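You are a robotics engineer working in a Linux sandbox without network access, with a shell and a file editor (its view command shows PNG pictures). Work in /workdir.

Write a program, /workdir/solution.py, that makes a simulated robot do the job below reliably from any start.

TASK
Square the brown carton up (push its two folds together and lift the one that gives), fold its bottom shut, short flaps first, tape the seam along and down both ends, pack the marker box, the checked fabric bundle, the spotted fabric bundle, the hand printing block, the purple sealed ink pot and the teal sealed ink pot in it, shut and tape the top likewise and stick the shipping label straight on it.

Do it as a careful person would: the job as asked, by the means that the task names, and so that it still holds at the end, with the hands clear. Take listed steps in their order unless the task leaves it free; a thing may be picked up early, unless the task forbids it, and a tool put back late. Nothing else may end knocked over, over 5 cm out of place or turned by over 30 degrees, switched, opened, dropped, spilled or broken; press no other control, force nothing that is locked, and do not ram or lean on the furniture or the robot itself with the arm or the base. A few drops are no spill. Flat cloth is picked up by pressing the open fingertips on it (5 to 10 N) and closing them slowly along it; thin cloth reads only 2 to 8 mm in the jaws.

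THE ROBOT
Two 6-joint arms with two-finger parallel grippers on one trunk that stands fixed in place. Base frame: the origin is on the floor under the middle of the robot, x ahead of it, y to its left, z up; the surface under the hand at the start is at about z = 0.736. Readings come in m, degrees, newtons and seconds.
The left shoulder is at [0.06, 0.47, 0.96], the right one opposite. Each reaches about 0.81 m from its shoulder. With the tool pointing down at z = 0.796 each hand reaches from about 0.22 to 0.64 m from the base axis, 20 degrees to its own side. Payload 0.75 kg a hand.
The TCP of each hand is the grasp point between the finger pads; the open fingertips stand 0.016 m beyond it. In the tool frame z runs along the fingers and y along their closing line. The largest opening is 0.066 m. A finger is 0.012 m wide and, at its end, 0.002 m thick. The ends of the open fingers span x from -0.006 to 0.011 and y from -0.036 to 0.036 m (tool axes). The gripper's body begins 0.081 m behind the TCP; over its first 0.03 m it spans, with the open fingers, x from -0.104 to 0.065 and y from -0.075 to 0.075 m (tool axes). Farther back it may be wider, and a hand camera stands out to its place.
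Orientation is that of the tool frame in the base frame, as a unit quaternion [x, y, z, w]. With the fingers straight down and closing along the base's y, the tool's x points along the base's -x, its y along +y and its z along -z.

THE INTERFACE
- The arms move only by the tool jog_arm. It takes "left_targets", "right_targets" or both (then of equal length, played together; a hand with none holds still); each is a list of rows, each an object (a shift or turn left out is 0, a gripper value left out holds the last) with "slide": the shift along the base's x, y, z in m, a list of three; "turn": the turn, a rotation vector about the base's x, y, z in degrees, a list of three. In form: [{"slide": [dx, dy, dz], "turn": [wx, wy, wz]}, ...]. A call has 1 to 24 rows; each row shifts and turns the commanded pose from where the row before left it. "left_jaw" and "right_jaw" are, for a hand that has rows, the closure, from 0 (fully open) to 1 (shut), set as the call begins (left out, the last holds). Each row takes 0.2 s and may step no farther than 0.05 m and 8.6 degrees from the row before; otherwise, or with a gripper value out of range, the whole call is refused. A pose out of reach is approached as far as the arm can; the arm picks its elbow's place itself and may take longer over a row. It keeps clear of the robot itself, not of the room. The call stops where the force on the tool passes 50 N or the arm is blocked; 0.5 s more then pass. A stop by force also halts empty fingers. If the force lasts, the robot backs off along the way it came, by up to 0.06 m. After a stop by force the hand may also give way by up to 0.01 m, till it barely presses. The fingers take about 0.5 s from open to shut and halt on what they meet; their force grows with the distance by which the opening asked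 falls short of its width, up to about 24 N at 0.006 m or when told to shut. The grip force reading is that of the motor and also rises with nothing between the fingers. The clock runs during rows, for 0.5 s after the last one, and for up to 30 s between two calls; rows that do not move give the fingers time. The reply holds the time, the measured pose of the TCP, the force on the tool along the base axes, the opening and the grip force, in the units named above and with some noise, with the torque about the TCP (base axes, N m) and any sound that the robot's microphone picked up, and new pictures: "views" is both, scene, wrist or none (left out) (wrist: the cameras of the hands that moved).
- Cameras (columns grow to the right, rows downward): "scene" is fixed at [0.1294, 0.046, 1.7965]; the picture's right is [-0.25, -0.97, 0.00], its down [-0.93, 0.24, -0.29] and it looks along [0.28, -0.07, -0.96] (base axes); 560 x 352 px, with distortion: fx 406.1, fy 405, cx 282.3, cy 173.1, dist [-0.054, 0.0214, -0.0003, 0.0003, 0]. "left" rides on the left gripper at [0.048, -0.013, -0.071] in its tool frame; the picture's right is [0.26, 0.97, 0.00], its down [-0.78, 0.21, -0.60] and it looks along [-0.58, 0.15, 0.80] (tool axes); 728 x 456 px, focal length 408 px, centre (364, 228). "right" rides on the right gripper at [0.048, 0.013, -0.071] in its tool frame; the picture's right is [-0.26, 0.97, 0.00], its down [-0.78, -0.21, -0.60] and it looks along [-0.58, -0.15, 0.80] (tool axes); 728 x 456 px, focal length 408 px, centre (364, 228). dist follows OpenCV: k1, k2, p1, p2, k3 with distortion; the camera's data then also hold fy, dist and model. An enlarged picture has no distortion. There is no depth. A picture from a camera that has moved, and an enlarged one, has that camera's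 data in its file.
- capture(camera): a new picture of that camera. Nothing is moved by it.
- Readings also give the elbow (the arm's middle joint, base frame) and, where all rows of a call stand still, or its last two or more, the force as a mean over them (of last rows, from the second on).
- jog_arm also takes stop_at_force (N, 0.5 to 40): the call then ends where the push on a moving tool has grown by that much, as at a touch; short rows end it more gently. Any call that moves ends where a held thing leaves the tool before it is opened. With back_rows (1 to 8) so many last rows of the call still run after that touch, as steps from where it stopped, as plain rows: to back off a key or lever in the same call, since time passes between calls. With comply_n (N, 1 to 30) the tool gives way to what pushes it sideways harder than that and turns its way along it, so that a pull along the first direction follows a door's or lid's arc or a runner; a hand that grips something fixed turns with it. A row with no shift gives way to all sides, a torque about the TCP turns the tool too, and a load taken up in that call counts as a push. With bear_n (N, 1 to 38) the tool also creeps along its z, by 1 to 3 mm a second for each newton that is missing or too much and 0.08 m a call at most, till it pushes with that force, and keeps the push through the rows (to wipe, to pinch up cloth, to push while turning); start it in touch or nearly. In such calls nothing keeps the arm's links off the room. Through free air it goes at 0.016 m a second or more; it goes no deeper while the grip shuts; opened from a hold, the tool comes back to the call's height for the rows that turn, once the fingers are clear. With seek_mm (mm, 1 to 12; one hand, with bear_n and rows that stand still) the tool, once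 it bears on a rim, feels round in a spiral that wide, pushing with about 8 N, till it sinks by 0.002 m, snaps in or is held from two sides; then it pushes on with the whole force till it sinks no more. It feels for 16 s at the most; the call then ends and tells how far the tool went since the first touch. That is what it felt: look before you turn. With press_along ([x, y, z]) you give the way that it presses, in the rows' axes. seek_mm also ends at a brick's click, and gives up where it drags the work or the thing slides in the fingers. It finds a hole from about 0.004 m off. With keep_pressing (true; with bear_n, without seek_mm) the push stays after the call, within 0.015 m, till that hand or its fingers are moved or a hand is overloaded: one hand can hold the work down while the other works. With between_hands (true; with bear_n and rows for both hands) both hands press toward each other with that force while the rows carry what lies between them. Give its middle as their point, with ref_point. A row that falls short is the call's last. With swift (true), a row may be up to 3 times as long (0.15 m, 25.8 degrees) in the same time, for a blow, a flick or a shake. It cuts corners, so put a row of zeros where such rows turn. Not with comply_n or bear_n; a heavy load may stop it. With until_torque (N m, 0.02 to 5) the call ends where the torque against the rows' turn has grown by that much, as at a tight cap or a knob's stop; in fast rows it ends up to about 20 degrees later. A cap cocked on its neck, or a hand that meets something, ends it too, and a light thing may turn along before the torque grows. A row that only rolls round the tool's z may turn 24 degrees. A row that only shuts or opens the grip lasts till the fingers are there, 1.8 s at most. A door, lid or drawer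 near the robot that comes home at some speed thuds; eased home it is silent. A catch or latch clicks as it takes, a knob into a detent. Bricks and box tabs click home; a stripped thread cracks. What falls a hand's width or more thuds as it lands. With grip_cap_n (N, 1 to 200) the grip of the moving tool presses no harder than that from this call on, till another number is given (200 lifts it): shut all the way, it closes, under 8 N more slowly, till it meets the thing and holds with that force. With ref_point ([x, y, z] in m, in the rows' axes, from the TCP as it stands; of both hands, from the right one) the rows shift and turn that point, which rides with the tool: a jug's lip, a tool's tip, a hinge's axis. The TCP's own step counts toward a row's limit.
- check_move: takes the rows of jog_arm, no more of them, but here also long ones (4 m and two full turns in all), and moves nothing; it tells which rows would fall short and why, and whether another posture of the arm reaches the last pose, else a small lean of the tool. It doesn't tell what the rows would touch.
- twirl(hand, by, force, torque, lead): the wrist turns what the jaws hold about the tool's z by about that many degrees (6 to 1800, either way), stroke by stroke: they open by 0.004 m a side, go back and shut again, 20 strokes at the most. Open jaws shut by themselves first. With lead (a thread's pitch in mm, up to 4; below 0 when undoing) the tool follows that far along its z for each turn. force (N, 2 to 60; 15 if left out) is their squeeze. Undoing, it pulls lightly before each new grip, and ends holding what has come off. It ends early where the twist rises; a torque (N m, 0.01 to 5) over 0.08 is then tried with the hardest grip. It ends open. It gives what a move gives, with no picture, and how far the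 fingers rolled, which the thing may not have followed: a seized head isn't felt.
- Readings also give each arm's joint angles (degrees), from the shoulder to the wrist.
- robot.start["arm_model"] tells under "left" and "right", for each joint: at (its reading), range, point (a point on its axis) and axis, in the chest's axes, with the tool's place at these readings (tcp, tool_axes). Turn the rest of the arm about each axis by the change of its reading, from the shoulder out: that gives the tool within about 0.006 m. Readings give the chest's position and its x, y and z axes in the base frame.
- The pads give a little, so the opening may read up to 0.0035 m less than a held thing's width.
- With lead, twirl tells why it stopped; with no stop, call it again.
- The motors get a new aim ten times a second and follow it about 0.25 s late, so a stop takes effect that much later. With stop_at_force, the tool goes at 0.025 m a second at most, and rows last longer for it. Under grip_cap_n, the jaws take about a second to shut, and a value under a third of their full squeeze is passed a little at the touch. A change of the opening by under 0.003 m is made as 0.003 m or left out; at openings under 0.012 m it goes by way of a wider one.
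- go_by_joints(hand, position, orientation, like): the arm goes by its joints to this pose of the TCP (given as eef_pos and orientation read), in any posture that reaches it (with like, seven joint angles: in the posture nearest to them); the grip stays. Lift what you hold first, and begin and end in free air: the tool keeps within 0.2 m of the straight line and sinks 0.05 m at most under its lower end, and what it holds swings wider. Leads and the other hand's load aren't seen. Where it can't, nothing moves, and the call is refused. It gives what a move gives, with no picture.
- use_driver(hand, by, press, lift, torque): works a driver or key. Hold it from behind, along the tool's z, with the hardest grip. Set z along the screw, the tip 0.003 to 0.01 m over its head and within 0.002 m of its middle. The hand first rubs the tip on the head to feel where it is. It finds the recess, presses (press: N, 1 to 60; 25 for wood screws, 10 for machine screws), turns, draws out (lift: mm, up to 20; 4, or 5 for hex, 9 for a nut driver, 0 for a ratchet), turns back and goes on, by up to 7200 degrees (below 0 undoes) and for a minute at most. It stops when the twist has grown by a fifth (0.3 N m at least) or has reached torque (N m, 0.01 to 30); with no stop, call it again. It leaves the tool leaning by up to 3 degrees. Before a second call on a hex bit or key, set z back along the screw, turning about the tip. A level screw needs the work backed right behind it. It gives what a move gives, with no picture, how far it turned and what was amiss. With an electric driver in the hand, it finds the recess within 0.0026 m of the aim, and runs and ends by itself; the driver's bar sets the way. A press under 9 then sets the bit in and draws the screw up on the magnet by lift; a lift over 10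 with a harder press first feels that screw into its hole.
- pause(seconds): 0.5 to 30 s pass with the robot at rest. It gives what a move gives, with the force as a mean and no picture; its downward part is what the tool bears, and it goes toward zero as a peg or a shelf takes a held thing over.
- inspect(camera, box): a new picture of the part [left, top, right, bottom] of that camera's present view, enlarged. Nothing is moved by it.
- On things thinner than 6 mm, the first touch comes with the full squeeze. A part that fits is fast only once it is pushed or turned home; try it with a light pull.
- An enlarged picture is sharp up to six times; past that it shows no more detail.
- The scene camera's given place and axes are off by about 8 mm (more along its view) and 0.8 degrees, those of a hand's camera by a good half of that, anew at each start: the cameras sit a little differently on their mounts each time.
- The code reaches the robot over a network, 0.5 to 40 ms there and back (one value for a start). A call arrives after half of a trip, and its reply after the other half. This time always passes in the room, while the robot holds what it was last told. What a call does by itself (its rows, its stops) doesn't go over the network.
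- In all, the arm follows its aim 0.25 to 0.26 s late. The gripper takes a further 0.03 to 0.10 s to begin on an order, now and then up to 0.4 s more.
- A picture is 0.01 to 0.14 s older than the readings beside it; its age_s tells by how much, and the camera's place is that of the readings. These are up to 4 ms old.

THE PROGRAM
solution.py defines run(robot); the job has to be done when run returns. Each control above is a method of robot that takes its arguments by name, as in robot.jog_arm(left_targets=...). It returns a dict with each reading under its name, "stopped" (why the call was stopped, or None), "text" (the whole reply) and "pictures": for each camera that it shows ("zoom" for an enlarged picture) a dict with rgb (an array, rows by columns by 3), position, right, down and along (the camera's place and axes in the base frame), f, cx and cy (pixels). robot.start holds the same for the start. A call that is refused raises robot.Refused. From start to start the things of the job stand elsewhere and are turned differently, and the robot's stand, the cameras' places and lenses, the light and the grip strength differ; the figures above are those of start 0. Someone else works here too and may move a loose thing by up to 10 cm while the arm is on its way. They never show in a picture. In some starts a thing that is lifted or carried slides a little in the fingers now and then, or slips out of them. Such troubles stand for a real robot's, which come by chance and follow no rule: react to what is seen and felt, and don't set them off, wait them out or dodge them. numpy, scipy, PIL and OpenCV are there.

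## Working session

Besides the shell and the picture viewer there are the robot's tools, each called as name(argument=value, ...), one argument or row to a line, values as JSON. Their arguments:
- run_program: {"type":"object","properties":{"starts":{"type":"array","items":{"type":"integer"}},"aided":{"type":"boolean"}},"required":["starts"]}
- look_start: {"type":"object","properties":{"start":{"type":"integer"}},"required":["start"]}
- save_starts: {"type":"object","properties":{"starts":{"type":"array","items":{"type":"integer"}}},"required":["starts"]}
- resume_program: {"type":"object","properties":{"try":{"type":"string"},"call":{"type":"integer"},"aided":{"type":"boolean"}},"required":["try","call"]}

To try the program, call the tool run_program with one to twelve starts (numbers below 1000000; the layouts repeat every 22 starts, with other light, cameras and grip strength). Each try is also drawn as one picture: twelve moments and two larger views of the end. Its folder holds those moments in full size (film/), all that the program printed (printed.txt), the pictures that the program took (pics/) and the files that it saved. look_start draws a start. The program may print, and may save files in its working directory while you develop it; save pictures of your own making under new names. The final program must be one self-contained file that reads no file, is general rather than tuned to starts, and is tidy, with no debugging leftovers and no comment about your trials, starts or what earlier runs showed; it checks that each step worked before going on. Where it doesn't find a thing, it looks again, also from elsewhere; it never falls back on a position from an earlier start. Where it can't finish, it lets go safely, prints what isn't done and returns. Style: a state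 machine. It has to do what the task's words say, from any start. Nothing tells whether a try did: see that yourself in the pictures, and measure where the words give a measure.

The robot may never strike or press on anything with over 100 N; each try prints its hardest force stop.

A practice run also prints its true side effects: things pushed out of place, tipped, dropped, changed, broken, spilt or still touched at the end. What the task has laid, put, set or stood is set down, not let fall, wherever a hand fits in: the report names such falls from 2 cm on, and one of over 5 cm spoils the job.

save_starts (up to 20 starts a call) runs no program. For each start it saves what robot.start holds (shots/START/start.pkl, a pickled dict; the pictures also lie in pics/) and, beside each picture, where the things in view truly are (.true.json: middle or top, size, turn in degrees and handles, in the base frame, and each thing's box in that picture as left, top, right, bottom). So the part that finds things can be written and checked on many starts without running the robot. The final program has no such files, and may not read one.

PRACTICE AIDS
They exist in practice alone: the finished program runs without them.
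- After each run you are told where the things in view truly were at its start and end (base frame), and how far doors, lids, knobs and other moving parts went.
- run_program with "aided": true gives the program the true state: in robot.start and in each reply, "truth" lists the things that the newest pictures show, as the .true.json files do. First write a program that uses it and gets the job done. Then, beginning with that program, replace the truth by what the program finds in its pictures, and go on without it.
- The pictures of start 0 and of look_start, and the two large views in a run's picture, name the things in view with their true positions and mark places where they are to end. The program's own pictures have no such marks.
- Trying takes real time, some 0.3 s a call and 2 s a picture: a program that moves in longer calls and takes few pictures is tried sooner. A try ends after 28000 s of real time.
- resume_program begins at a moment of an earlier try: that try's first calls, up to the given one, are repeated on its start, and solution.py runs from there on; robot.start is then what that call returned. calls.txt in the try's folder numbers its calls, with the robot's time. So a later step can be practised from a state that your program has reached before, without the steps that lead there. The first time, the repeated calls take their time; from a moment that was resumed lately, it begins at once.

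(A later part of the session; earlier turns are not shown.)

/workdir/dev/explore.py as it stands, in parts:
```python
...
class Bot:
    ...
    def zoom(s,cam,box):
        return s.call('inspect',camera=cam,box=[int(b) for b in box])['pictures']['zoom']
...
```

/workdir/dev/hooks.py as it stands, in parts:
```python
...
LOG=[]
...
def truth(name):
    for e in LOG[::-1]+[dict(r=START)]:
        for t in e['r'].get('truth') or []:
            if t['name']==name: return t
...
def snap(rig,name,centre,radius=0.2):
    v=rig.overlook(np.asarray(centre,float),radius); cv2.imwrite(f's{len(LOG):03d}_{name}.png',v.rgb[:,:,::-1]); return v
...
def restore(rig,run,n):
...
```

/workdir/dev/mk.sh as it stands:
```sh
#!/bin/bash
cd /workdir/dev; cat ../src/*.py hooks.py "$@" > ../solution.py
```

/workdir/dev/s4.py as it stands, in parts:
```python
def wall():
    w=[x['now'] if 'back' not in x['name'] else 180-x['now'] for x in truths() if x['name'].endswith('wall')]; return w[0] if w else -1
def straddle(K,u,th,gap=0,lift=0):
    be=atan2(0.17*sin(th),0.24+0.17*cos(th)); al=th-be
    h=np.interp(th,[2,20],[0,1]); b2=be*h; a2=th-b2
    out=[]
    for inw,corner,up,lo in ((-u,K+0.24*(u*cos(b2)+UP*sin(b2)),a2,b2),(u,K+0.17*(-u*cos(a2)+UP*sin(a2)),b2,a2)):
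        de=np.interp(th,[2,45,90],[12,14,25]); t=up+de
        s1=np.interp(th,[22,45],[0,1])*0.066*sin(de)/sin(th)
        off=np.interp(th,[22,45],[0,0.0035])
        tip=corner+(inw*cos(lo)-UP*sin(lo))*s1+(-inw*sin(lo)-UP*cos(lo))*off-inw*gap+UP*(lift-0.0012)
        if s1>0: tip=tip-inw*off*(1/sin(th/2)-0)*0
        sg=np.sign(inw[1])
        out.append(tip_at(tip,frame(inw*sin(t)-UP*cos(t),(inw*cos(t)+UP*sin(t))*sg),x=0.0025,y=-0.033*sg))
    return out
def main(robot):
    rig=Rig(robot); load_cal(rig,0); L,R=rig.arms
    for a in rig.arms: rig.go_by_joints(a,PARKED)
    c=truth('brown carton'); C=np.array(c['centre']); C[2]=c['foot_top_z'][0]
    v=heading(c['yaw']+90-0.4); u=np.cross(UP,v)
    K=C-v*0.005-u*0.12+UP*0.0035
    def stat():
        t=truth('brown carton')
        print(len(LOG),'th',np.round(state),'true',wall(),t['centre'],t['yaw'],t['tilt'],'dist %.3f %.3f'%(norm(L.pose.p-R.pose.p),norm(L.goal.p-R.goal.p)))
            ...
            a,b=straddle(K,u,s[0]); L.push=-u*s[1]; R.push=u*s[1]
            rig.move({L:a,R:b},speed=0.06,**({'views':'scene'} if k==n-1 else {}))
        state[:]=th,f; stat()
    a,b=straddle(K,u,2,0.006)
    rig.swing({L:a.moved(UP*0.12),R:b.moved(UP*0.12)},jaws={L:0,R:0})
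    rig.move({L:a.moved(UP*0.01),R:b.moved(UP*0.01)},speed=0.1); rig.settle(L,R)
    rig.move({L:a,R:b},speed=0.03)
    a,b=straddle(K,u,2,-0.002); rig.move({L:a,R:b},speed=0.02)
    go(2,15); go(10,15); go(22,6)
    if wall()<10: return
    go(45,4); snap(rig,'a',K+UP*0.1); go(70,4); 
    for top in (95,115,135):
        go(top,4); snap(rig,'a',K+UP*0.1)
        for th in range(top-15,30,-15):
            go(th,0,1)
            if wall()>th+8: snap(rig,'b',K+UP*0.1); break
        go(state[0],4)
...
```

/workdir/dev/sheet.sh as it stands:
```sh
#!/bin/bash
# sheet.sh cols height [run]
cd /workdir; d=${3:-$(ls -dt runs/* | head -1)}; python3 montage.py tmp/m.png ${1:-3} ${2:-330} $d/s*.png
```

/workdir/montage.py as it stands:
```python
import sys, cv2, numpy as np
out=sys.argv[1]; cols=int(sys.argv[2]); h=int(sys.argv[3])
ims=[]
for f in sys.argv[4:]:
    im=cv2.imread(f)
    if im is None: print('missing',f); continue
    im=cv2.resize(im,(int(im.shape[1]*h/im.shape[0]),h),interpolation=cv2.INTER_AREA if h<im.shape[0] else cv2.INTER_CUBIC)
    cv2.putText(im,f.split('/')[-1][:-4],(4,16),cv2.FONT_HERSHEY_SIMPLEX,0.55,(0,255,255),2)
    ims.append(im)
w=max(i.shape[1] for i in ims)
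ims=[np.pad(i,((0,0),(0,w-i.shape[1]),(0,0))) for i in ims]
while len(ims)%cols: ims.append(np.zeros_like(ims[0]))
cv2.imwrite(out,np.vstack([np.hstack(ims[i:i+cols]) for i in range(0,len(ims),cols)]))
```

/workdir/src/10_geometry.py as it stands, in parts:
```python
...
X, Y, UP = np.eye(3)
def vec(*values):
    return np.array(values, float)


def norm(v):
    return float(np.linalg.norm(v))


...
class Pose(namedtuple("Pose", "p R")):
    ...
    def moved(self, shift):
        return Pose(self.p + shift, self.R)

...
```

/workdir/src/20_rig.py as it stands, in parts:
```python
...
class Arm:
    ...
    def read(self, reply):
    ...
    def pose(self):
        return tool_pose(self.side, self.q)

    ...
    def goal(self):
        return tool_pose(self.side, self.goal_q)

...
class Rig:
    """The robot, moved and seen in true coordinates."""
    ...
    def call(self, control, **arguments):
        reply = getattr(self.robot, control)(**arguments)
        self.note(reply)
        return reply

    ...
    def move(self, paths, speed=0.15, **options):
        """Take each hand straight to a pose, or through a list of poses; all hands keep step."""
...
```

run_program(
  starts=[0],
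  aided=true,
)

```text
start 0: the program ran to its end; ended at 20 s after 17 calls; force stops 0; side effects: kit carton is still touched; kit carton right is still touched; picture: runs/022_start0/film.png
truly, at the start (base frame, m): brown carton middle [0.433, 0.046, 0.738], turned -90.0 degrees; marker box middle [0.609, 0.271, 0.746], turned -94.0 degrees; brown carton inside top [0.388, 0.047, 0.824], turned -90.0 degrees; checked fabric bundle middle [0.354, 0.337, 0.752], turned -85.0 degrees; spotted fabric bundle middle [0.499, 0.336, 0.752], turned -85.0 degrees; hand printing block middle [0.509, 0.236, 0.757], turned -82.0 degrees; sealed ink pot middle [0.329, 0.237, 0.756], turned -70.0 degrees; sealed ink pot middle [0.419, 0.237, 0.756], turned -70.0 degrees; shipping label middle [0.425, -0.494, 0.811], turned -90.0 degrees; brown carton back bottom flap middle [0.338, -0.123, 0.747], turned to 0.0 degrees (shut 90.0, open 0.0); brown carton front bottom flap middle [0.339, 0.047, 0.738], turned to 0.0 degrees (shut 90.0, open 0.0); brown carton left bottom flap middle [0.343, 0.082, 0.744], turned to 0.0 degrees (shut 90.0, open 0.0); brown carton back wall middle [0.432, -0.123, 0.747], turned to 178.0 degrees (shut 90.0, open 0.0); tissue paper pack middle [0.555, 0.531, 0.751], turned -88.0 degrees; brown carton left wall middle [0.433, 0.082, 0.744], turned to 2.0 degrees (shut 90.0, open 0.0); brown carton back top flap middle [0.526, -0.124, 0.747], turned to 0.0 degrees (shut 90.0, open 0.0)
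truly, at the end (base frame, m): brown carton middle [0.433, 0.047, 0.772], turned -90.0 degrees; marker box middle [0.609, 0.271, 0.746], turned -94.0 degrees; brown carton inside top [0.388, 0.046, 0.859], turned -90.0 degrees; checked fabric bundle middle [0.354, 0.337, 0.752], turned -85.0 degrees; spotted fabric bundle middle [0.499, 0.336, 0.752], turned -85.0 degrees; hand printing block middle [0.509, 0.236, 0.757], turned -82.0 degrees; sealed ink pot middle [0.329, 0.237, 0.756], turned -70.0 degrees; sealed ink pot middle [0.419, 0.237, 0.756], turned -70.0 degrees; shipping label middle [0.425, -0.494, 0.811], turned -90.0 degrees; brown carton left wall middle [0.433, 0.082, 0.779], turned to 2.0 degrees (shut 90.0, open 0.0); brown carton back wall middle [0.433, -0.123, 0.78], turned to 178.0 degrees (shut 90.0, open 0.0); brown carton left top flap middle [0.523, 0.082, 0.78], turned to 0.0 degrees (shut 90.0, open 0.0); brown carton left bottom flap middle [0.343, 0.083, 0.779], turned to 0.0 degrees (shut 90.0, open 0.0); red tape gun middle [0.459, -0.341, 0.765], turned 4.0 degrees; brown carton back top flap middle [0.527, -0.123, 0.78], turned to 0.0 degrees (shut 90.0, open 0.0); brown carton back bottom flap middle [0.339, -0.122, 0.779], turned to 0.0 degrees (shut 90.0, open 0.0)
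truly, parts that move: brown carton back bottom flap turns from 90 (shut) to 0 (open) degrees: 0 at the start, 0 to 0 on the way, 0 at the end; brown carton front bottom flap turns from 90 (shut) to 0 (open) degrees: 0 at the start, 0 to 0 on the way, 0 at the end; brown carton left bottom flap turns from 90 (shut) to 0 (open) degrees: 0 at the start, 0 to 0 on the way, 0 at the end; brown carton back wall turns from 90 (shut) to 0 (open) degrees: 178 at the start, 178 to 178 on the way, 178 at the end; brown carton left wall turns from 90 (shut) to 0 (open) degrees: 2 at the start, 2 to 2 on the way, 2 at the end; brown carton back top flap turns from 90 (shut) to 0 (open) degrees: 0 at the start, 0 to 0 on the way, 0 at the end; brown carton front top flap turns from 90 (shut) to 0 (open) degrees: 0 at the start, 0 to 0.1 on the way, 0.1 at the end; brown carton left top flap turns from 90 (shut) to 0 (open) degrees: 0 at the start, 0 to 0 on the way, 0 at the end
11 th [ 2 15] true 2.0 [0.433, 0.047, 0.738] -90.0 0 dist 0.352 0.353
14 th [10 15] true 2.0 [0.432, 0.049, 0.747] -90.0 2 dist 0.356 0.355
17 th [22  6] true 2.0 [0.433, 0.047, 0.772] -90.0 1 dist 0.363 0.355
```

```bash
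cd /workdir; dev/sheet.sh 3 300
```

```text
missing runs/022_start0/s*.png[ WARN:0@0.015] global loadsave.cpp:275 findDecoder imread_('runs/022_start0/s*.png'): can't open/read file: check file path/integrity
Traceback (most recent call last):
  File "/workdir/montage.py", line 10, in <module>
    w=max(i.shape[1] for i in ims)
ValueError: max() iterable argument is empty
```

View /workdir/tmp/m.png

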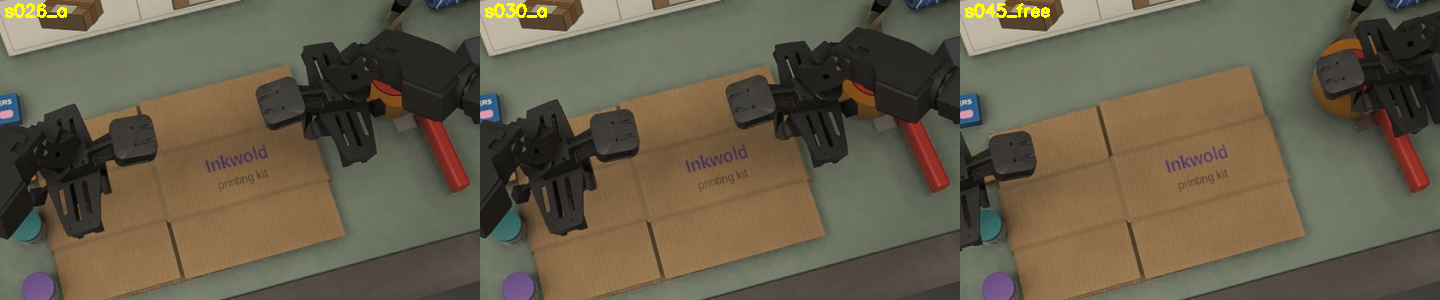

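```bash
cd /workdir; cat > dev/sheet.sh <<'E'
#!/bin/bash
# sheet.sh cols height [run] [glob]
cd /workdir; d=${3:-$(ls -dt runs/* | head -1)}; rm -f tmp/m.png; python3 montage.py tmp/m.png ${1:-3} ${2:-330} $d/${4:-s*}.png 2>/dev/null
E
sed -i 's/UP\*(lift-0.0012)/UP*(lift+np.interp(th,[2,20],[0.0012 if inw[1]>0 else -0.0012,0]))/; s/go(2,15); go(10,15); go(22,6)/go(2,19); go(10,19); go(22,10)/' dev/s4.py; dev/mk.sh s4.py
```

```text
(no output)
```

run_program(
  starts=[0],
  aided=true,
)

```text
start 0: the program ran to its end; ended at 87 s after 64 calls; force stops 0; side effects: none; picture: runs/023_start0/film.png
truly, at the start (base frame, m): brown carton middle [0.433, 0.046, 0.738], turned -90.0 degrees; marker box middle [0.609, 0.271, 0.746], turned -94.0 degrees; brown carton inside top [0.388, 0.047, 0.824], turned -90.0 degrees; checked fabric bundle middle [0.354, 0.337, 0.752], turned -85.0 degrees; spotted fabric bundle middle [0.499, 0.336, 0.752], turned -85.0 degrees; hand printing block middle [0.509, 0.236, 0.757], turned -82.0 degrees; sealed ink pot middle [0.329, 0.237, 0.756], turned -70.0 degrees; sealed ink pot middle [0.419, 0.237, 0.756], turned -70.0 degrees; shipping label middle [0.425, -0.494, 0.811], turned -90.0 degrees; brown carton back bottom flap middle [0.338, -0.123, 0.747], turned to 0.0 degrees (shut 90.0, open 0.0); brown carton front bottom flap middle [0.339, 0.047, 0.738], turned to 0.0 degrees (shut 90.0, open 0.0); brown carton left bottom flap middle [0.343, 0.082, 0.744], turned to 0.0 degrees (shut 90.0, open 0.0); brown carton back wall middle [0.432, -0.123, 0.747], turned to 178.0 degrees (shut 90.0, open 0.0); tissue paper pack middle [0.555, 0.531, 0.751], turned -88.0 degrees; brown carton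 left wall middle [0.433, 0.082, 0.744], turned to 2.0 degrees (shut 90.0, open 0.0); brown carton back top flap middle [0.526, -0.124, 0.747], turned to 0.0 degrees (shut 90.0, open 0.0)
truly, at the end (base frame, m): brown carton middle [0.439, 0.047, 0.738], turned -90.0 degrees; marker box middle [0.609, 0.271, 0.746], turned -94.0 degrees; brown carton inside top [0.394, 0.047, 0.824], turned -90.0 degrees; checked fabric bundle middle [0.354, 0.337, 0.752], turned -85.0 degrees; spotted fabric bundle middle [0.499, 0.336, 0.752], turned -85.0 degrees; hand printing block middle [0.509, 0.236, 0.757], turned -82.0 degrees; sealed ink pot middle [0.329, 0.237, 0.756], turned -70.0 degrees; sealed ink pot middle [0.419, 0.237, 0.756], turned -70.0 degrees; shipping label middle [0.425, -0.494, 0.811], turned -90.0 degrees; brown carton left wall middle [0.439, 0.1, 0.792], turned to 36.4 degrees (shut 90.0, open 0.0); red tape gun middle [0.459, -0.341, 0.765], turned 4.0 degrees; brown carton right wall middle [0.437, -0.143, 0.788], turned to 36.4 degrees (shut 90.0, open 0.0); brown carton left bottom flap middle [0.349, 0.1, 0.791], turned to 0.1 degrees (shut 90.0, open 0.0); brown carton left top flap middle [0.529, 0.099, 0.791], turned to 0.1 degrees (shut 90.0, open 0.0); brown carton right bottom flap middle [0.347, -0.142, 0.788], turned to 0.0 degrees (shut 90.0, open 0.0); brown carton right top flap middle [0.527, -0.143, 0.789], turned to 0.8 degrees (shut 90.0, open 0.0)
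truly, parts that move: brown carton back bottom flap turns from 90 (shut) to 0 (open) degrees: 0 at the start, 0 to 0 on the way, 0 at the end; brown carton front bottom flap turns from 90 (shut) to 0 (open) degrees: 0 at the start, 0 to 0 on the way, 0 at the end; brown carton left bottom flap turns from 90 (shut) to 0 (open) degrees: 0 at the start, 0 to 0.1 on the way, 0.1 at the end; brown carton back wall turns from 90 (shut) to 0 (open) degrees: 178 at the start, 47.9 to 178 on the way, 143.6 at the end; brown carton left wall turns from 90 (shut) to 0 (open) degrees: 2 at the start, 2 to 132.1 on the way, 36.4 at the end; brown carton back top flap turns from 90 (shut) to 0 (open) degrees: 0 at the start, 0 to 0 on the way, 0 at the end; brown carton front top flap turns from 90 (shut) to 0 (open) degrees: 0 at the start, 0 to 0 on the way, 0 at the end; brown carton left top flap turns from 90 (shut) to 0 (open) degrees: 0 at the start, 0 to 0.1 on the way, 0.1 at the end
12 th [ 2 19] true 2.0 [0.433, 0.046, 0.738] -90.0 0 dist 0.352 0.353
15 th [10 19] true 9.7 [0.432, 0.046, 0.74] -90.0 1 dist 0.354 0.355
18 th [22 10] true 21.3 [0.433, 0.045, 0.756] -90.0 9 dist 0.356 0.355
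21 th [45  4] true 35.9 [0.448, 0.043, 0.769] -91.0 15 dist 0.356 0.307
25 th [70  4] true 62.0 [0.451, 0.037, 0.787] -91.0 24 dist 0.343 0.292
28 th [95  4] true 92.2 [0.454, 0.027, 0.804] -92.0 34 dist 0.305 0.260
30 th [80  0] true 75.8 [0.455, 0.033, 0.794] -92.0 28 dist 0.328 0.281
31 th [65  0] true 59.5 [0.454, 0.038, 0.784] -91.0 23 dist 0.343 0.296
32 th [50  0] true 41.5 [0.453, 0.043, 0.773] -91.0 17 dist 0.355 0.305
33 th [35  0] true 30.6 [0.445, 0.044, 0.764] -91.0 13 dist 0.357 0.324
36 th [35  4] true 30.2 [0.444, 0.044, 0.764] -91.0 13 dist 0.356 0.324
39 th [115   4] true 115.0 [0.456, 0.02, 0.814] -94.0 40 dist 0.258 0.224
41 th [100   0] true 102.0 [0.456, 0.023, 0.809] -94.0 37 dist 0.284 0.252
42 th [85  0] true 82.6 [0.454, 0.029, 0.798] -92.0 30 dist 0.318 0.274
43 th [70  0] true 64.1 [0.452, 0.034, 0.787] -90.0 24 dist 0.340 0.292
44 th [55  0] true 46.1 [0.451, 0.039, 0.777] -90.0 19 dist 0.353 0.303
45 th [40  0] true 34.0 [0.448, 0.042, 0.767] -90.0 14 dist 0.356 0.315
48 th [40  4] true 33.9 [0.448, 0.042, 0.767] -90.0 14 dist 0.355 0.315
51 th [135   4] true 132.1 [0.457, 0.015, 0.816] -94.0 41 dist 0.219 0.180
53 th [120   0] true 120.9 [0.457, 0.014, 0.817] -94.0 42 dist 0.244 0.214
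54 th [105   0] true 108.1 [0.458, 0.018, 0.812] -95.0 38 dist 0.271 0.243
55 th [90  0] true 92.1 [0.456, 0.024, 0.802] -93.0 33 dist 0.302 0.268
56 th [75  0] true 71.7 [0.453, 0.03, 0.79] -91.0 26 dist 0.331 0.287
57 th [60  0] true 53.3 [0.453, 0.034, 0.781] -91.0 21 dist 0.348 0.300
58 th [45  0] true 38.4 [0.453, 0.038, 0.77] -91.0 16 dist 0.354 0.307
61 th [45  4] true 37.8 [0.453, 0.038, 0.769] -91.0 15 dist 0.354 0.307
62 th [45  4] true 36.4 [0.439, 0.047, 0.738] -90.0 0 dist 0.468 0.467
64 th [45  4] true 36.4 [0.439, 0.047, 0.738] -90.0 0 dist 0.469 0.467
```

```bash
cd /workdir; dev/sheet.sh 3 300
```

```text
(no output)
```

View /workdir/tmp/m.png

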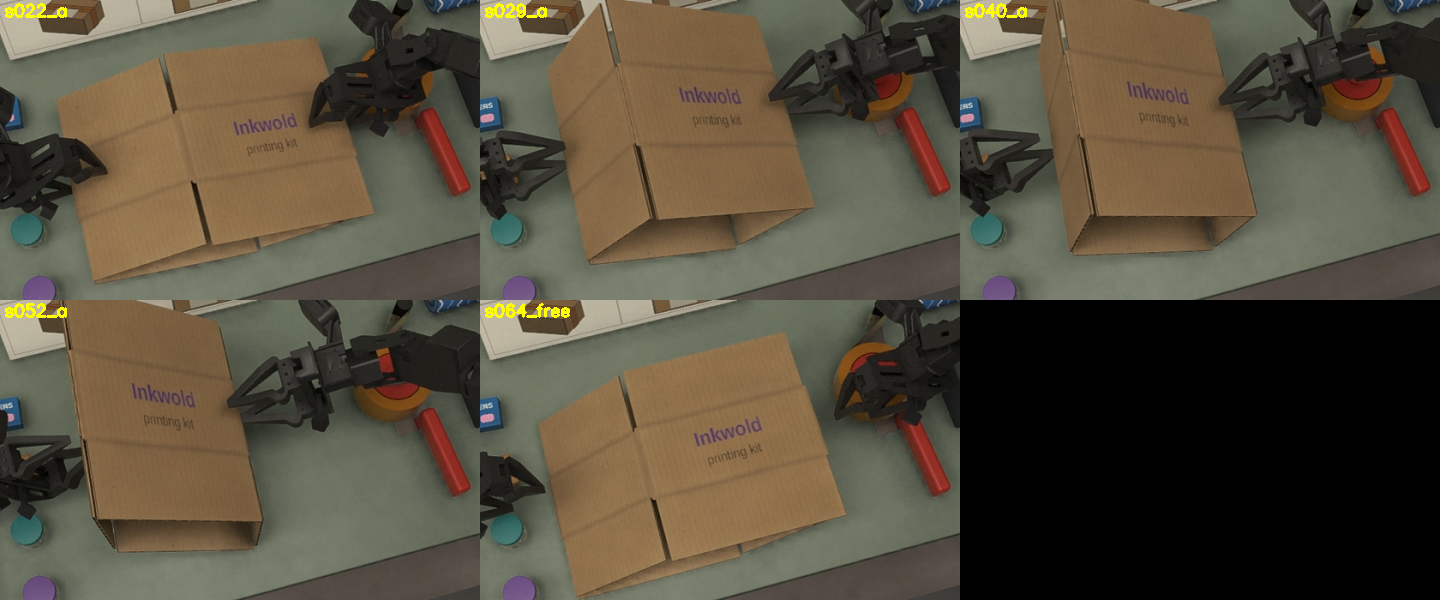

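```bash
cd /workdir; ls runs/009_start0/pics | grep zoom | grep png | head -3; python3 - <<'E'
import cv2,glob
f=sorted(glob.glob('/workdir/runs/009_start0/pics/*zoom.png'))
import numpy as np
ims=[cv2.resize(cv2.imread(x),None,fx=1.7,fy=1.7,interpolation=cv2.INTER_CUBIC) for x in f[:2]]
cv2.imwrite('/workdir/tmp/m.png',np.hstack(ims))
E
```

```text
044_zoom.png
045_zoom.png
046_zoom.png
```

View /workdir/tmp/m.png

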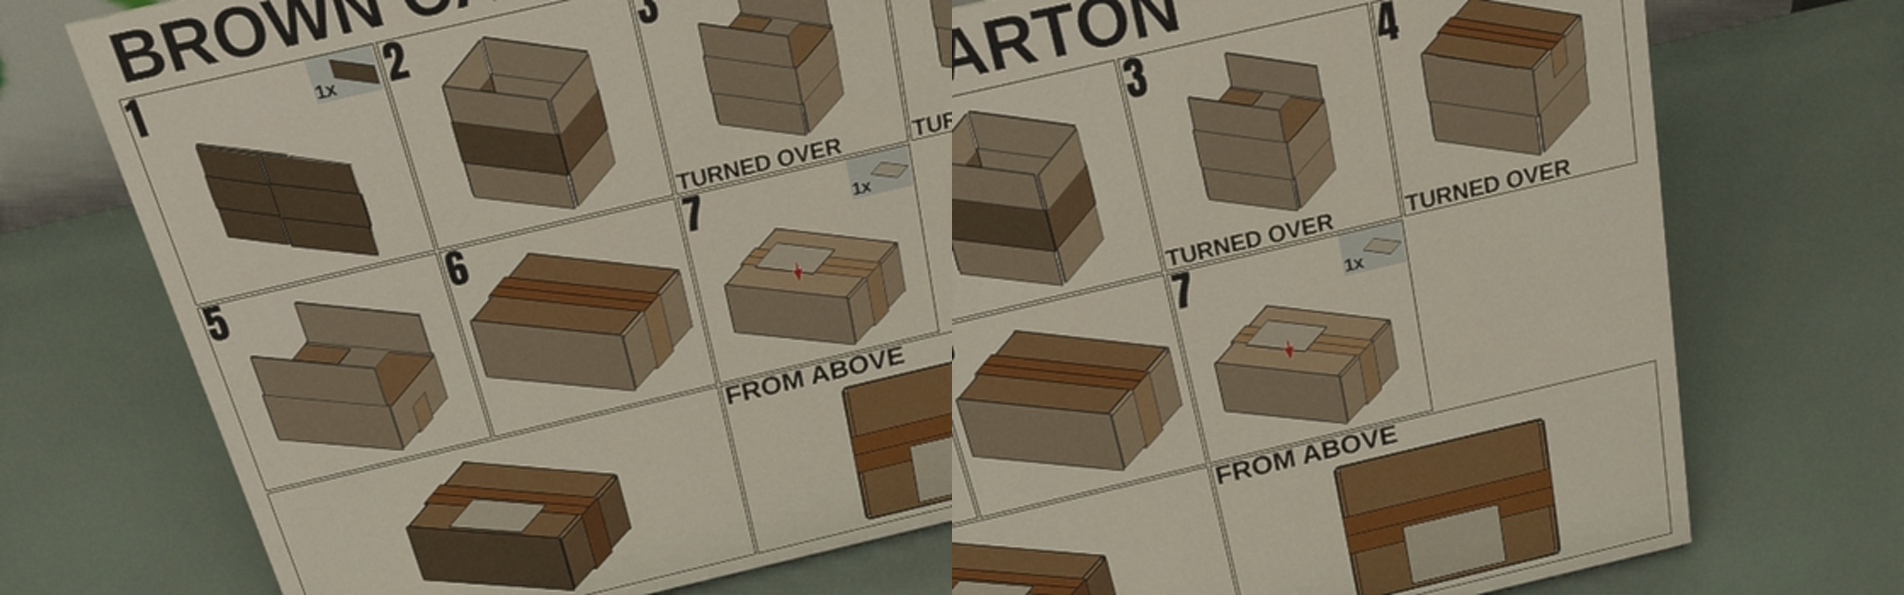

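```bash
cd /workdir; python3 - <<'E'
s=open('dev/s4.py').read()
open('dev/sq.py','w').write(s[:s.index('def main')])
E
cat > dev/s5.py <<'E'

def main(robot):
    rig=Rig(robot); restore(rig,23,CALL); L,R=rig.arms; u=Y
    def stat():
        t=truth('brown carton'); print(len(LOG),'true',wall(),t['centre'],t['yaw'],t['tilt'],'dist %.3f %.3f'%(norm(L.pose.p-R.pose.p),norm(L.goal.p-R.goal.p)),rig.reply['left_ft_force'],rig.reply['right_ft_force'])
    L.push=R.push=np.zeros(3)
    for k in range(8):
        rig.move({R:R.goal.moved(-u*0.012),L:L.goal.moved(u*0.012)},speed=0.05,views='scene'); stat()
    rig.move({R:R.goal.moved(-u*0.04+UP*0.1),L:L.goal.moved(u*0.04+UP*0.1)},speed=0.1,views='scene'); stat()
    rig.call('pause',seconds=10); snap(rig,'free',vec(0.43,0,0.8)); stat()
E
echo "CALL=28" > dev/arg.py; dev/mk.sh sq.py arg.py s5.py
```

```text
(no output)
```

resume_program(
  try="023_start0",
  call=28,
  aided=true,
)

```text
start 0: the program ran to its end; ended at 50 s after 11 calls; force stops 0; side effects: none; picture: runs/024_start0/film.png
truly, at the start (base frame, m): brown carton middle [0.433, 0.046, 0.738], turned -90.0 degrees; marker box middle [0.609, 0.271, 0.746], turned -94.0 degrees; brown carton inside top [0.388, 0.047, 0.824], turned -90.0 degrees; checked fabric bundle middle [0.354, 0.337, 0.752], turned -85.0 degrees; spotted fabric bundle middle [0.499, 0.336, 0.752], turned -85.0 degrees; hand printing block middle [0.509, 0.236, 0.757], turned -82.0 degrees; sealed ink pot middle [0.329, 0.237, 0.756], turned -70.0 degrees; sealed ink pot middle [0.419, 0.237, 0.756], turned -70.0 degrees; shipping label middle [0.425, -0.494, 0.811], turned -90.0 degrees; brown carton back bottom flap middle [0.338, -0.123, 0.747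], turned to 0.0 degrees (shut 90.0, open 0.0); brown carton front bottom flap middle [0.339, 0.047, 0.738], turned to 0.0 degrees (shut 90.0, open 0.0); brown carton left bottom flap middle [0.343, 0.082, 0.744], turned to 0.0 degrees (shut 90.0, open 0.0); brown carton back wall middle [0.432, -0.123, 0.747], turned to 178.0 degrees (shut 90.0, open 0.0); tissue paper pack middle [0.555, 0.531, 0.751], turned -88.0 degrees; brown carton left wall middle [0.433, 0.082, 0.744], turned to 2.0 degrees (shut 90.0, open 0.0); brown carton back top flap middle [0.526, -0.124, 0.747], turned to 0.0 degrees (shut 90.0, open 0.0)
truly, at the end (base frame, m): brown carton middle [0.432, 0.065, 0.738], turned -90.0 degrees; marker box middle [0.609, 0.271, 0.746], turned -94.0 degrees; brown carton inside top [0.388, 0.065, 0.824], turned -90.0 degrees; checked fabric bundle middle [0.354, 0.337, 0.752], turned -85.0 degrees; spotted fabric bundle middle [0.499, 0.336, 0.752], turned -85.0 degrees; hand printing block middle [0.509, 0.236, 0.757], turned -82.0 degrees; sealed ink pot middle [0.329, 0.237, 0.756], turned -70.0 degrees; sealed ink pot middle [0.419, 0.237, 0.756], turned -70.0 degrees; shipping label middle [0.425, -0.494, 0.811], turned -90.0 degrees; red tape gun middle [0.459, -0.341, 0.765], turned 4.0 degrees; brown carton left wall middle [0.432, 0.106, 0.771], turned to 20.3 degrees (shut 90.0, open 0.0); brown carton right wall middle [0.432, -0.136, 0.767], turned to 20.3 degrees (shut 90.0, open 0.0); brown carton back wall middle [0.432, -0.095, 0.8], turned to 159.7 degrees (shut 90.0, open 0.0); brown carton left bottom flap middle [0.343, 0.106, 0.771], turned to 0.2 degrees (shut 90.0, open 0.0); brown carton left top flap middle [0.522, 0.105,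 0.771], turned to 0.2 degrees (shut 90.0, open 0.0); brown carton right top flap middle [0.522, -0.136, 0.767], turned to -0.1 degrees (shut 90.0, open 0.0)
truly, parts that move: brown carton back bottom flap turns from 90 (shut) to 0 (open) degrees: 0 at the start, 0 to 0 on the way, 0 at the end; brown carton front bottom flap turns from 90 (shut) to 0 (open) degrees: 0 at the start, 0 to 0 on the way, 0 at the end; brown carton left bottom flap turns from 90 (shut) to 0 (open) degrees: 0 at the start, 0 to 0.2 on the way, 0.2 at the end; brown carton back wall turns from 90 (shut) to 0 (open) degrees: 178 at the start, 87.8 to 178 on the way, 159.7 at the end; brown carton left wall turns from 90 (shut) to 0 (open) degrees: 2 at the start, 2 to 92.2 on the way, 20.3 at the end; brown carton back top flap turns from 90 (shut) to 0 (open) degrees: 0 at the start, 0 to 0 on the way, 0 at the end; brown carton front top flap turns from 90 (shut) to 0 (open) degrees: 0 at the start, 0 to 0.4 on the way, 0.4 at the end; brown carton left top flap turns from 90 (shut) to 0 (open) degrees: 0 at the start, 0 to 0.2 on the way, 0.2 at the end
29 true 86.1 [0.453, 0.028, 0.803] -91.0 33 dist 0.318 0.284 [9.7, 5.2, -0.4] [3.8, -4.8, 8.7]
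30 true 79.7 [0.448, 0.031, 0.802] -89.0 32 dist 0.331 0.308 [11.1, 1.0, -5.4] [7.0, -1.3, 2.8]
31 true 76.6 [0.435, 0.033, 0.799] -90.0 30 dist 0.338 0.332 [9.6, -3.4, -9.1] [3.8, 1.1, -0.1]
32 true 66.3 [0.433, 0.039, 0.805] -90.0 27 dist 0.358 0.356 [9.6, -3.7, -9.7] [6.3, 2.5, -2.2]
33 true 20.8 [0.432, 0.061, 0.764] -90.0 13 dist 0.381 0.380 [10.3, -2.8, -8.3] [8.2, 2.6, -4.9]
34 true 20.3 [0.432, 0.065, 0.738] -90.0 0 dist 0.405 0.404 [9.4, -3.4, -8.4] [10.3, 2.9, -6.5]
35 true 20.3 [0.432, 0.065, 0.738] -90.0 0 dist 0.428 0.428 [9.5, -3.2, -7.4] [9.9, 2.2, -7.0]
36 true 20.3 [0.432, 0.065, 0.738] -90.0 0 dist 0.452 0.452 [7.6, -1.5, -8.1] [10.4, 1.8, -5.6]
37 true 20.3 [0.432, 0.065, 0.738] -90.0 0 dist 0.533 0.532 [-0.3, -0.6, -7.1] [1.0, 1.5, -7.3]
39 true 20.3 [0.432, 0.065, 0.738] -90.0 0 dist 0.533 0.532 [-0.1, -1.4, -6.2] [-0.1, 0.9, -7.1]
```

```bash
cd /workdir; echo "CALL=51" > dev/arg.py; dev/mk.sh sq.py arg.py s5.py
```

```text
(no output)
```

resume_program(
  try="023_start0",
  call=51,
  aided=true,
)

```text
start 0: the program ran to its end; ended at 82 s after 11 calls; force stops 0; side effects: kit carton is still touched; picture: runs/025_start0/film.png
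truly, at the start (base frame, m): brown carton middle [0.433, 0.046, 0.738], turned -90.0 degrees; marker box middle [0.609, 0.271, 0.746], turned -94.0 degrees; brown carton inside top [0.388, 0.047, 0.824], turned -90.0 degrees; checked fabric bundle middle [0.354, 0.337, 0.752], turned -85.0 degrees; spotted fabric bundle middle [0.499, 0.336, 0.752], turned -85.0 degrees; hand printing block middle [0.509, 0.236, 0.757], turned -82.0 degrees; sealed ink pot middle [0.329, 0.237, 0.756], turned -70.0 degrees; sealed ink pot middle [0.419, 0.237, 0.756], turned -70.0 degrees; shipping label middle [0.425, -0.494, 0.811], turned -90.0 degrees; brown carton back bottom flap middle [0.338, -0.123, 0.747], turned to 0.0 degrees (shut 90.0, open 0.0); brown carton front bottom flap middle [0.339, 0.047, 0.738], turned to 0.0 degrees (shut 90.0, open 0.0); brown carton left bottom flap middle [0.343, 0.082, 0.744], turned to 0.0 degrees (shut 90.0, open 0.0); brown carton back wall middle [0.432, -0.123, 0.747], turned to 178.0 degrees (shut 90.0, open 0.0); tissue paper pack middle [0.555, 0.531, 0.751], turned -88.0 degrees; brown carton left wall middle [0.433, 0.082, 0.744], turned to 2.0 degrees (shut 90.0, open 0.0); brown carton back top flap middle [0.526, -0.124, 0.747], turned to 0.0 degrees (shut 90.0, open 0.0)
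truly, at the end (base frame, m): brown carton middle [0.431, 0.116, 0.893], turned -91.0 degrees; marker box middle [0.609, 0.271, 0.746], turned -94.0 degrees; brown carton inside top [0.383, 0.059, 0.956], turned -91.0 degrees; checked fabric bundle middle [0.354, 0.337, 0.752], turned -85.0 degrees; spotted fabric bundle middle [0.499, 0.336, 0.752], turned -85.0 degrees; hand printing block middle [0.509, 0.236, 0.757], turned -82.0 degrees; sealed ink pot middle [0.329, 0.237, 0.756], turned -70.0 degrees; sealed ink pot middle [0.419, 0.237, 0.756], turned -70.0 degrees; shipping label middle [0.425, -0.494, 0.811], turned -90.0 degrees; brown carton left wall middle [0.429, 0.119, 0.979], turned to 43.7 degrees (shut 90.0, open 0.0); brown carton left top flap middle [0.519, 0.115, 0.982], turned to 0.0 degrees (shut 90.0, open 0.0); brown carton left bottom flap middle [0.339, 0.122, 0.976], turned to 0.0 degrees (shut 90.0, open 0.0); brown carton front top flap middle [0.525, 0.112, 0.896], turned to 1.1 degrees (shut 90.0, open 0.0); brown carton front bottom flap middle [0.338, 0.119, 0.891], turned to 1.3 degrees (shut 90.0, open 0.0); brown carton back wall middle [0.425, -0.056, 0.9], turned to 136.3 degrees (shut 90.0, open 0.0); brown carton back top flap middle [0.518, -0.06, 0.903], turned to 0.0 degrees (shut 90.0, open 0.0)
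truly, parts that move: brown carton back bottom flap turns from 90 (shut) to 0 (open) degrees: 0 at the start, 0 to 0 on the way, 0 at the end; brown carton front bottom flap turns from 90 (shut) to 0 (open) degrees: 0 at the start, 0 to 1.3 on the way, 1.3 at the end; brown carton left bottom flap turns from 90 (shut) to 0 (open) degrees: 0 at the start, 0 to 0 on the way, 0 at the end; brown carton back wall turns from 90 (shut) to 0 (open) degrees: 178 at the start, 47.9 to 178 on the way, 136.3 at the end; brown carton left wall turns from 90 (shut) to 0 (open) degrees: 2 at the start, 2 to 132.1 on the way, 43.7 at the end; brown carton back top flap turns from 90 (shut) to 0 (open) degrees: 0 at the start, 0 to 0 on the way, 0 at the end; brown carton left top flap turns from 90 (shut) to 0 (open) degrees: 0 at the start, 0 to 0 on the way, 0 at the end; brown carton right wall turns from 90 (shut) to 0 (open) degrees: 92.2 at the start, 30.2 to 132.1 on the way, 45.8 at the end
52 true 126.4 [0.457, 0.016, 0.815] -94.0 40 dist 0.236 0.204 [9.7, 6.4, 0.7] [5.6, 0.9, 17.6]
53 true 120.9 [0.454, 0.02, 0.812] -93.0 38 dist 0.252 0.228 [11.8, 2.2, -2.8] [4.6, -0.1, 20.2]
54 true 115.3 [0.452, 0.023, 0.81] -91.0 37 dist 0.268 0.252 [13.6, -2.0, -6.7] [5.1, -0.7, 19.1]
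55 true 109.3 [0.447, 0.027, 0.809] -89.0 35 dist 0.284 0.276 [13.9, -3.8, -10.6] [5.1, -2.7, 18.3]
56 true 99.7 [0.444, 0.035, 0.807] -88.0 34 dist 0.308 0.300 [12.3, -5.5, -12.6] [3.2, -4.1, 12.4]
57 true 90.5 [0.441, 0.046, 0.808] -88.0 35 dist 0.330 0.324 [9.1, -2.9, -11.2] [0.7, -0.1, 4.2]
58 true 57.900000000000006 [0.433, 0.054, 0.808] -90.0 34 dist 0.349 0.348 [8.7, -4.0, -10.3] [2.7, 1.3, 2.3]
59 true 45.80000000000001 [0.431, 0.064, 0.807] -90.0 35 dist 0.370 0.372 [8.1, -3.1, -10.0] [5.6, 2.0, -1.5]
60 true 43.7 [0.431, 0.116, 0.893] -91.0 42 dist 0.453 0.452 [10.2, -1.7, -11.1] [1.5, 0.3, -6.4]
62 true 43.7 [0.431, 0.116, 0.893] -91.0 42 dist 0.453 0.452 [9.4, -1.0, -11.6] [1.2, 1.1, -5.1]
```

```bash
cd /workdir; sed -i 's/^    L.push=R.push=np.zeros(3)$/    for k in range(4): rig.call("pause",seconds=30)\n    L.push=R.push=np.zeros(3)/' dev/s5.py; echo "CALL=28" > dev/arg.py; dev/mk.sh sq.py arg.py s5.py
```

```text
(no output)
```

resume_program(
  try="023_start0",
  call=28,
  aided=true,
)

```text
start 0: the program ran to its end; ended at 172 s after 15 calls; force stops 0; side effects: none; picture: runs/026_start0/film.png
truly, at the start (base frame, m): brown carton middle [0.433, 0.046, 0.738], turned -90.0 degrees; marker box middle [0.609, 0.271, 0.746], turned -94.0 degrees; brown carton inside top [0.388, 0.047, 0.824], turned -90.0 degrees; checked fabric bundle middle [0.354, 0.337, 0.752], turned -85.0 degrees; spotted fabric bundle middle [0.499, 0.336, 0.752], turned -85.0 degrees; hand printing block middle [0.509, 0.236, 0.757], turned -82.0 degrees; sealed ink pot middle [0.329, 0.237, 0.756], turned -70.0 degrees; sealed ink pot middle [0.419, 0.237, 0.756], turned -70.0 degrees; shipping label middle [0.425, -0.494, 0.811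], turned -90.0 degrees; brown carton back bottom flap middle [0.338, -0.123, 0.747], turned to 0.0 degrees (shut 90.0, open 0.0); brown carton front bottom flap middle [0.339, 0.047, 0.738], turned to 0.0 degrees (shut 90.0, open 0.0); brown carton left bottom flap middle [0.343, 0.082, 0.744], turned to 0.0 degrees (shut 90.0, open 0.0); brown carton back wall middle [0.432, -0.123, 0.747], turned to 178.0 degrees (shut 90.0, open 0.0); tissue paper pack middle [0.555, 0.531, 0.751], turned -88.0 degrees; brown carton left wall middle [0.433, 0.082, 0.744], turned to 2.0 degrees (shut 90.0, open 0.0); brown carton back top flap middle [0.526, -0.124, 0.747], turned to 0.0 degrees (shut 90.0, open 0.0)
truly, at the end (base frame, m): brown carton middle [0.432, 0.063, 0.738], turned -90.0 degrees; marker box middle [0.609, 0.271, 0.746], turned -94.0 degrees; brown carton inside top [0.387, 0.063, 0.824], turned -90.0 degrees; checked fabric bundle middle [0.354, 0.337, 0.752], turned -85.0 degrees; spotted fabric bundle middle [0.499, 0.336, 0.752], turned -85.0 degrees; hand printing block middle [0.509, 0.236, 0.757], turned -82.0 degrees; sealed ink pot middle [0.329, 0.237, 0.756], turned -70.0 degrees; sealed ink pot middle [0.419, 0.237, 0.756], turned -70.0 degrees; shipping label middle [0.425, -0.494, 0.811], turned -90.0 degrees; red tape gun middle [0.459, -0.341, 0.765], turned 4.0 degrees; brown carton left wall middle [0.432, 0.111, 0.785], turned to 30.8 degrees (shut 90.0, open 0.0); brown carton back wall middle [0.431, -0.083, 0.828], turned to 149.2 degrees (shut 90.0, open 0.0); brown carton right wall middle [0.431, -0.131, 0.781], turned to 30.8 degrees (shut 90.0, open 0.0); brown carton left top flap middle [0.522, 0.111, 0.784], turned to 0.3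 degrees (shut 90.0, open 0.0); brown carton left bottom flap middle [0.342, 0.111, 0.784], turned to 0.3 degrees (shut 90.0, open 0.0); brown carton right top flap middle [0.521, -0.131, 0.781], turned to 0.0 degrees (shut 90.0, open 0.0)
truly, parts that move: brown carton back bottom flap turns from 90 (shut) to 0 (open) degrees: 0 at the start, 0 to 0 on the way, 0 at the end; brown carton front bottom flap turns from 90 (shut) to 0 (open) degrees: 0 at the start, 0 to 0 on the way, 0 at the end; brown carton left bottom flap turns from 90 (shut) to 0 (open) degrees: 0 at the start, 0 to 0.3 on the way, 0.3 at the end; brown carton back wall turns from 90 (shut) to 0 (open) degrees: 178 at the start, 87.2 to 178 on the way, 149.2 at the end; brown carton left wall turns from 90 (shut) to 0 (open) degrees: 2 at the start, 2 to 92.8 on the way, 30.8 at the end; brown carton back top flap turns from 90 (shut) to 0 (open) degrees: 0 at the start, 0 to 0 on the way, 0 at the end; brown carton left top flap turns from 90 (shut) to 0 (open) degrees: 0 at the start, 0 to 0.3 on the way, 0.3 at the end; brown carton right wall turns from 90 (shut) to 0 (open) degrees: 92.2 at the start, 30.7 to 92.8 on the way, 30.8 at the end
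33 true 84.3 [0.455, 0.028, 0.803] -90.0 33 dist 0.322 0.284 [10.7, 5.5, -0.2] [9.7, -5.4, 6.6]
34 true 78.6 [0.449, 0.03, 0.802] -88.0 31 dist 0.334 0.308 [10.7, 1.2, -5.6] [10.9, -2.9, 0.1]
35 true 75.6 [0.439, 0.033, 0.8] -88.0 30 dist 0.340 0.332 [10.4, -2.7, -8.2] [7.6, 0.5, -2.4]
36 true 67.1 [0.433, 0.039, 0.804] -90.0 28 dist 0.357 0.356 [10.5, -3.1, -9.8] [7.4, 3.0, -3.5]
37 true 30.7 [0.432, 0.063, 0.738] -90.0 0 dist 0.381 0.380 [8.6, -3.2, -8.0] [10.0, 3.8, -6.7]
38 true 30.8 [0.432, 0.063, 0.738] -90.0 0 dist 0.405 0.404 [10.0, -3.3, -8.0] [9.4, 3.6, -6.8]
39 true 30.8 [0.432, 0.063, 0.738] -90.0 0 dist 0.427 0.428 [9.6, -3.1, -8.0] [10.3, 2.9, -7.3]
40 true 30.8 [0.432, 0.063, 0.738] -90.0 0 dist 0.452 0.452 [7.9, -2.5, -7.3] [10.6, 2.3, -5.4]
41 true 30.8 [0.432, 0.063, 0.738] -90.0 0 dist 0.532 0.532 [-0.4, -1.2, -7.1] [0.6, 0.8, -6.2]
43 true 30.8 [0.432, 0.063, 0.738] -90.0 0 dist 0.533 0.532 [0.1, -1.7, -7.1] [1.0, 0.7, -6.7]
```

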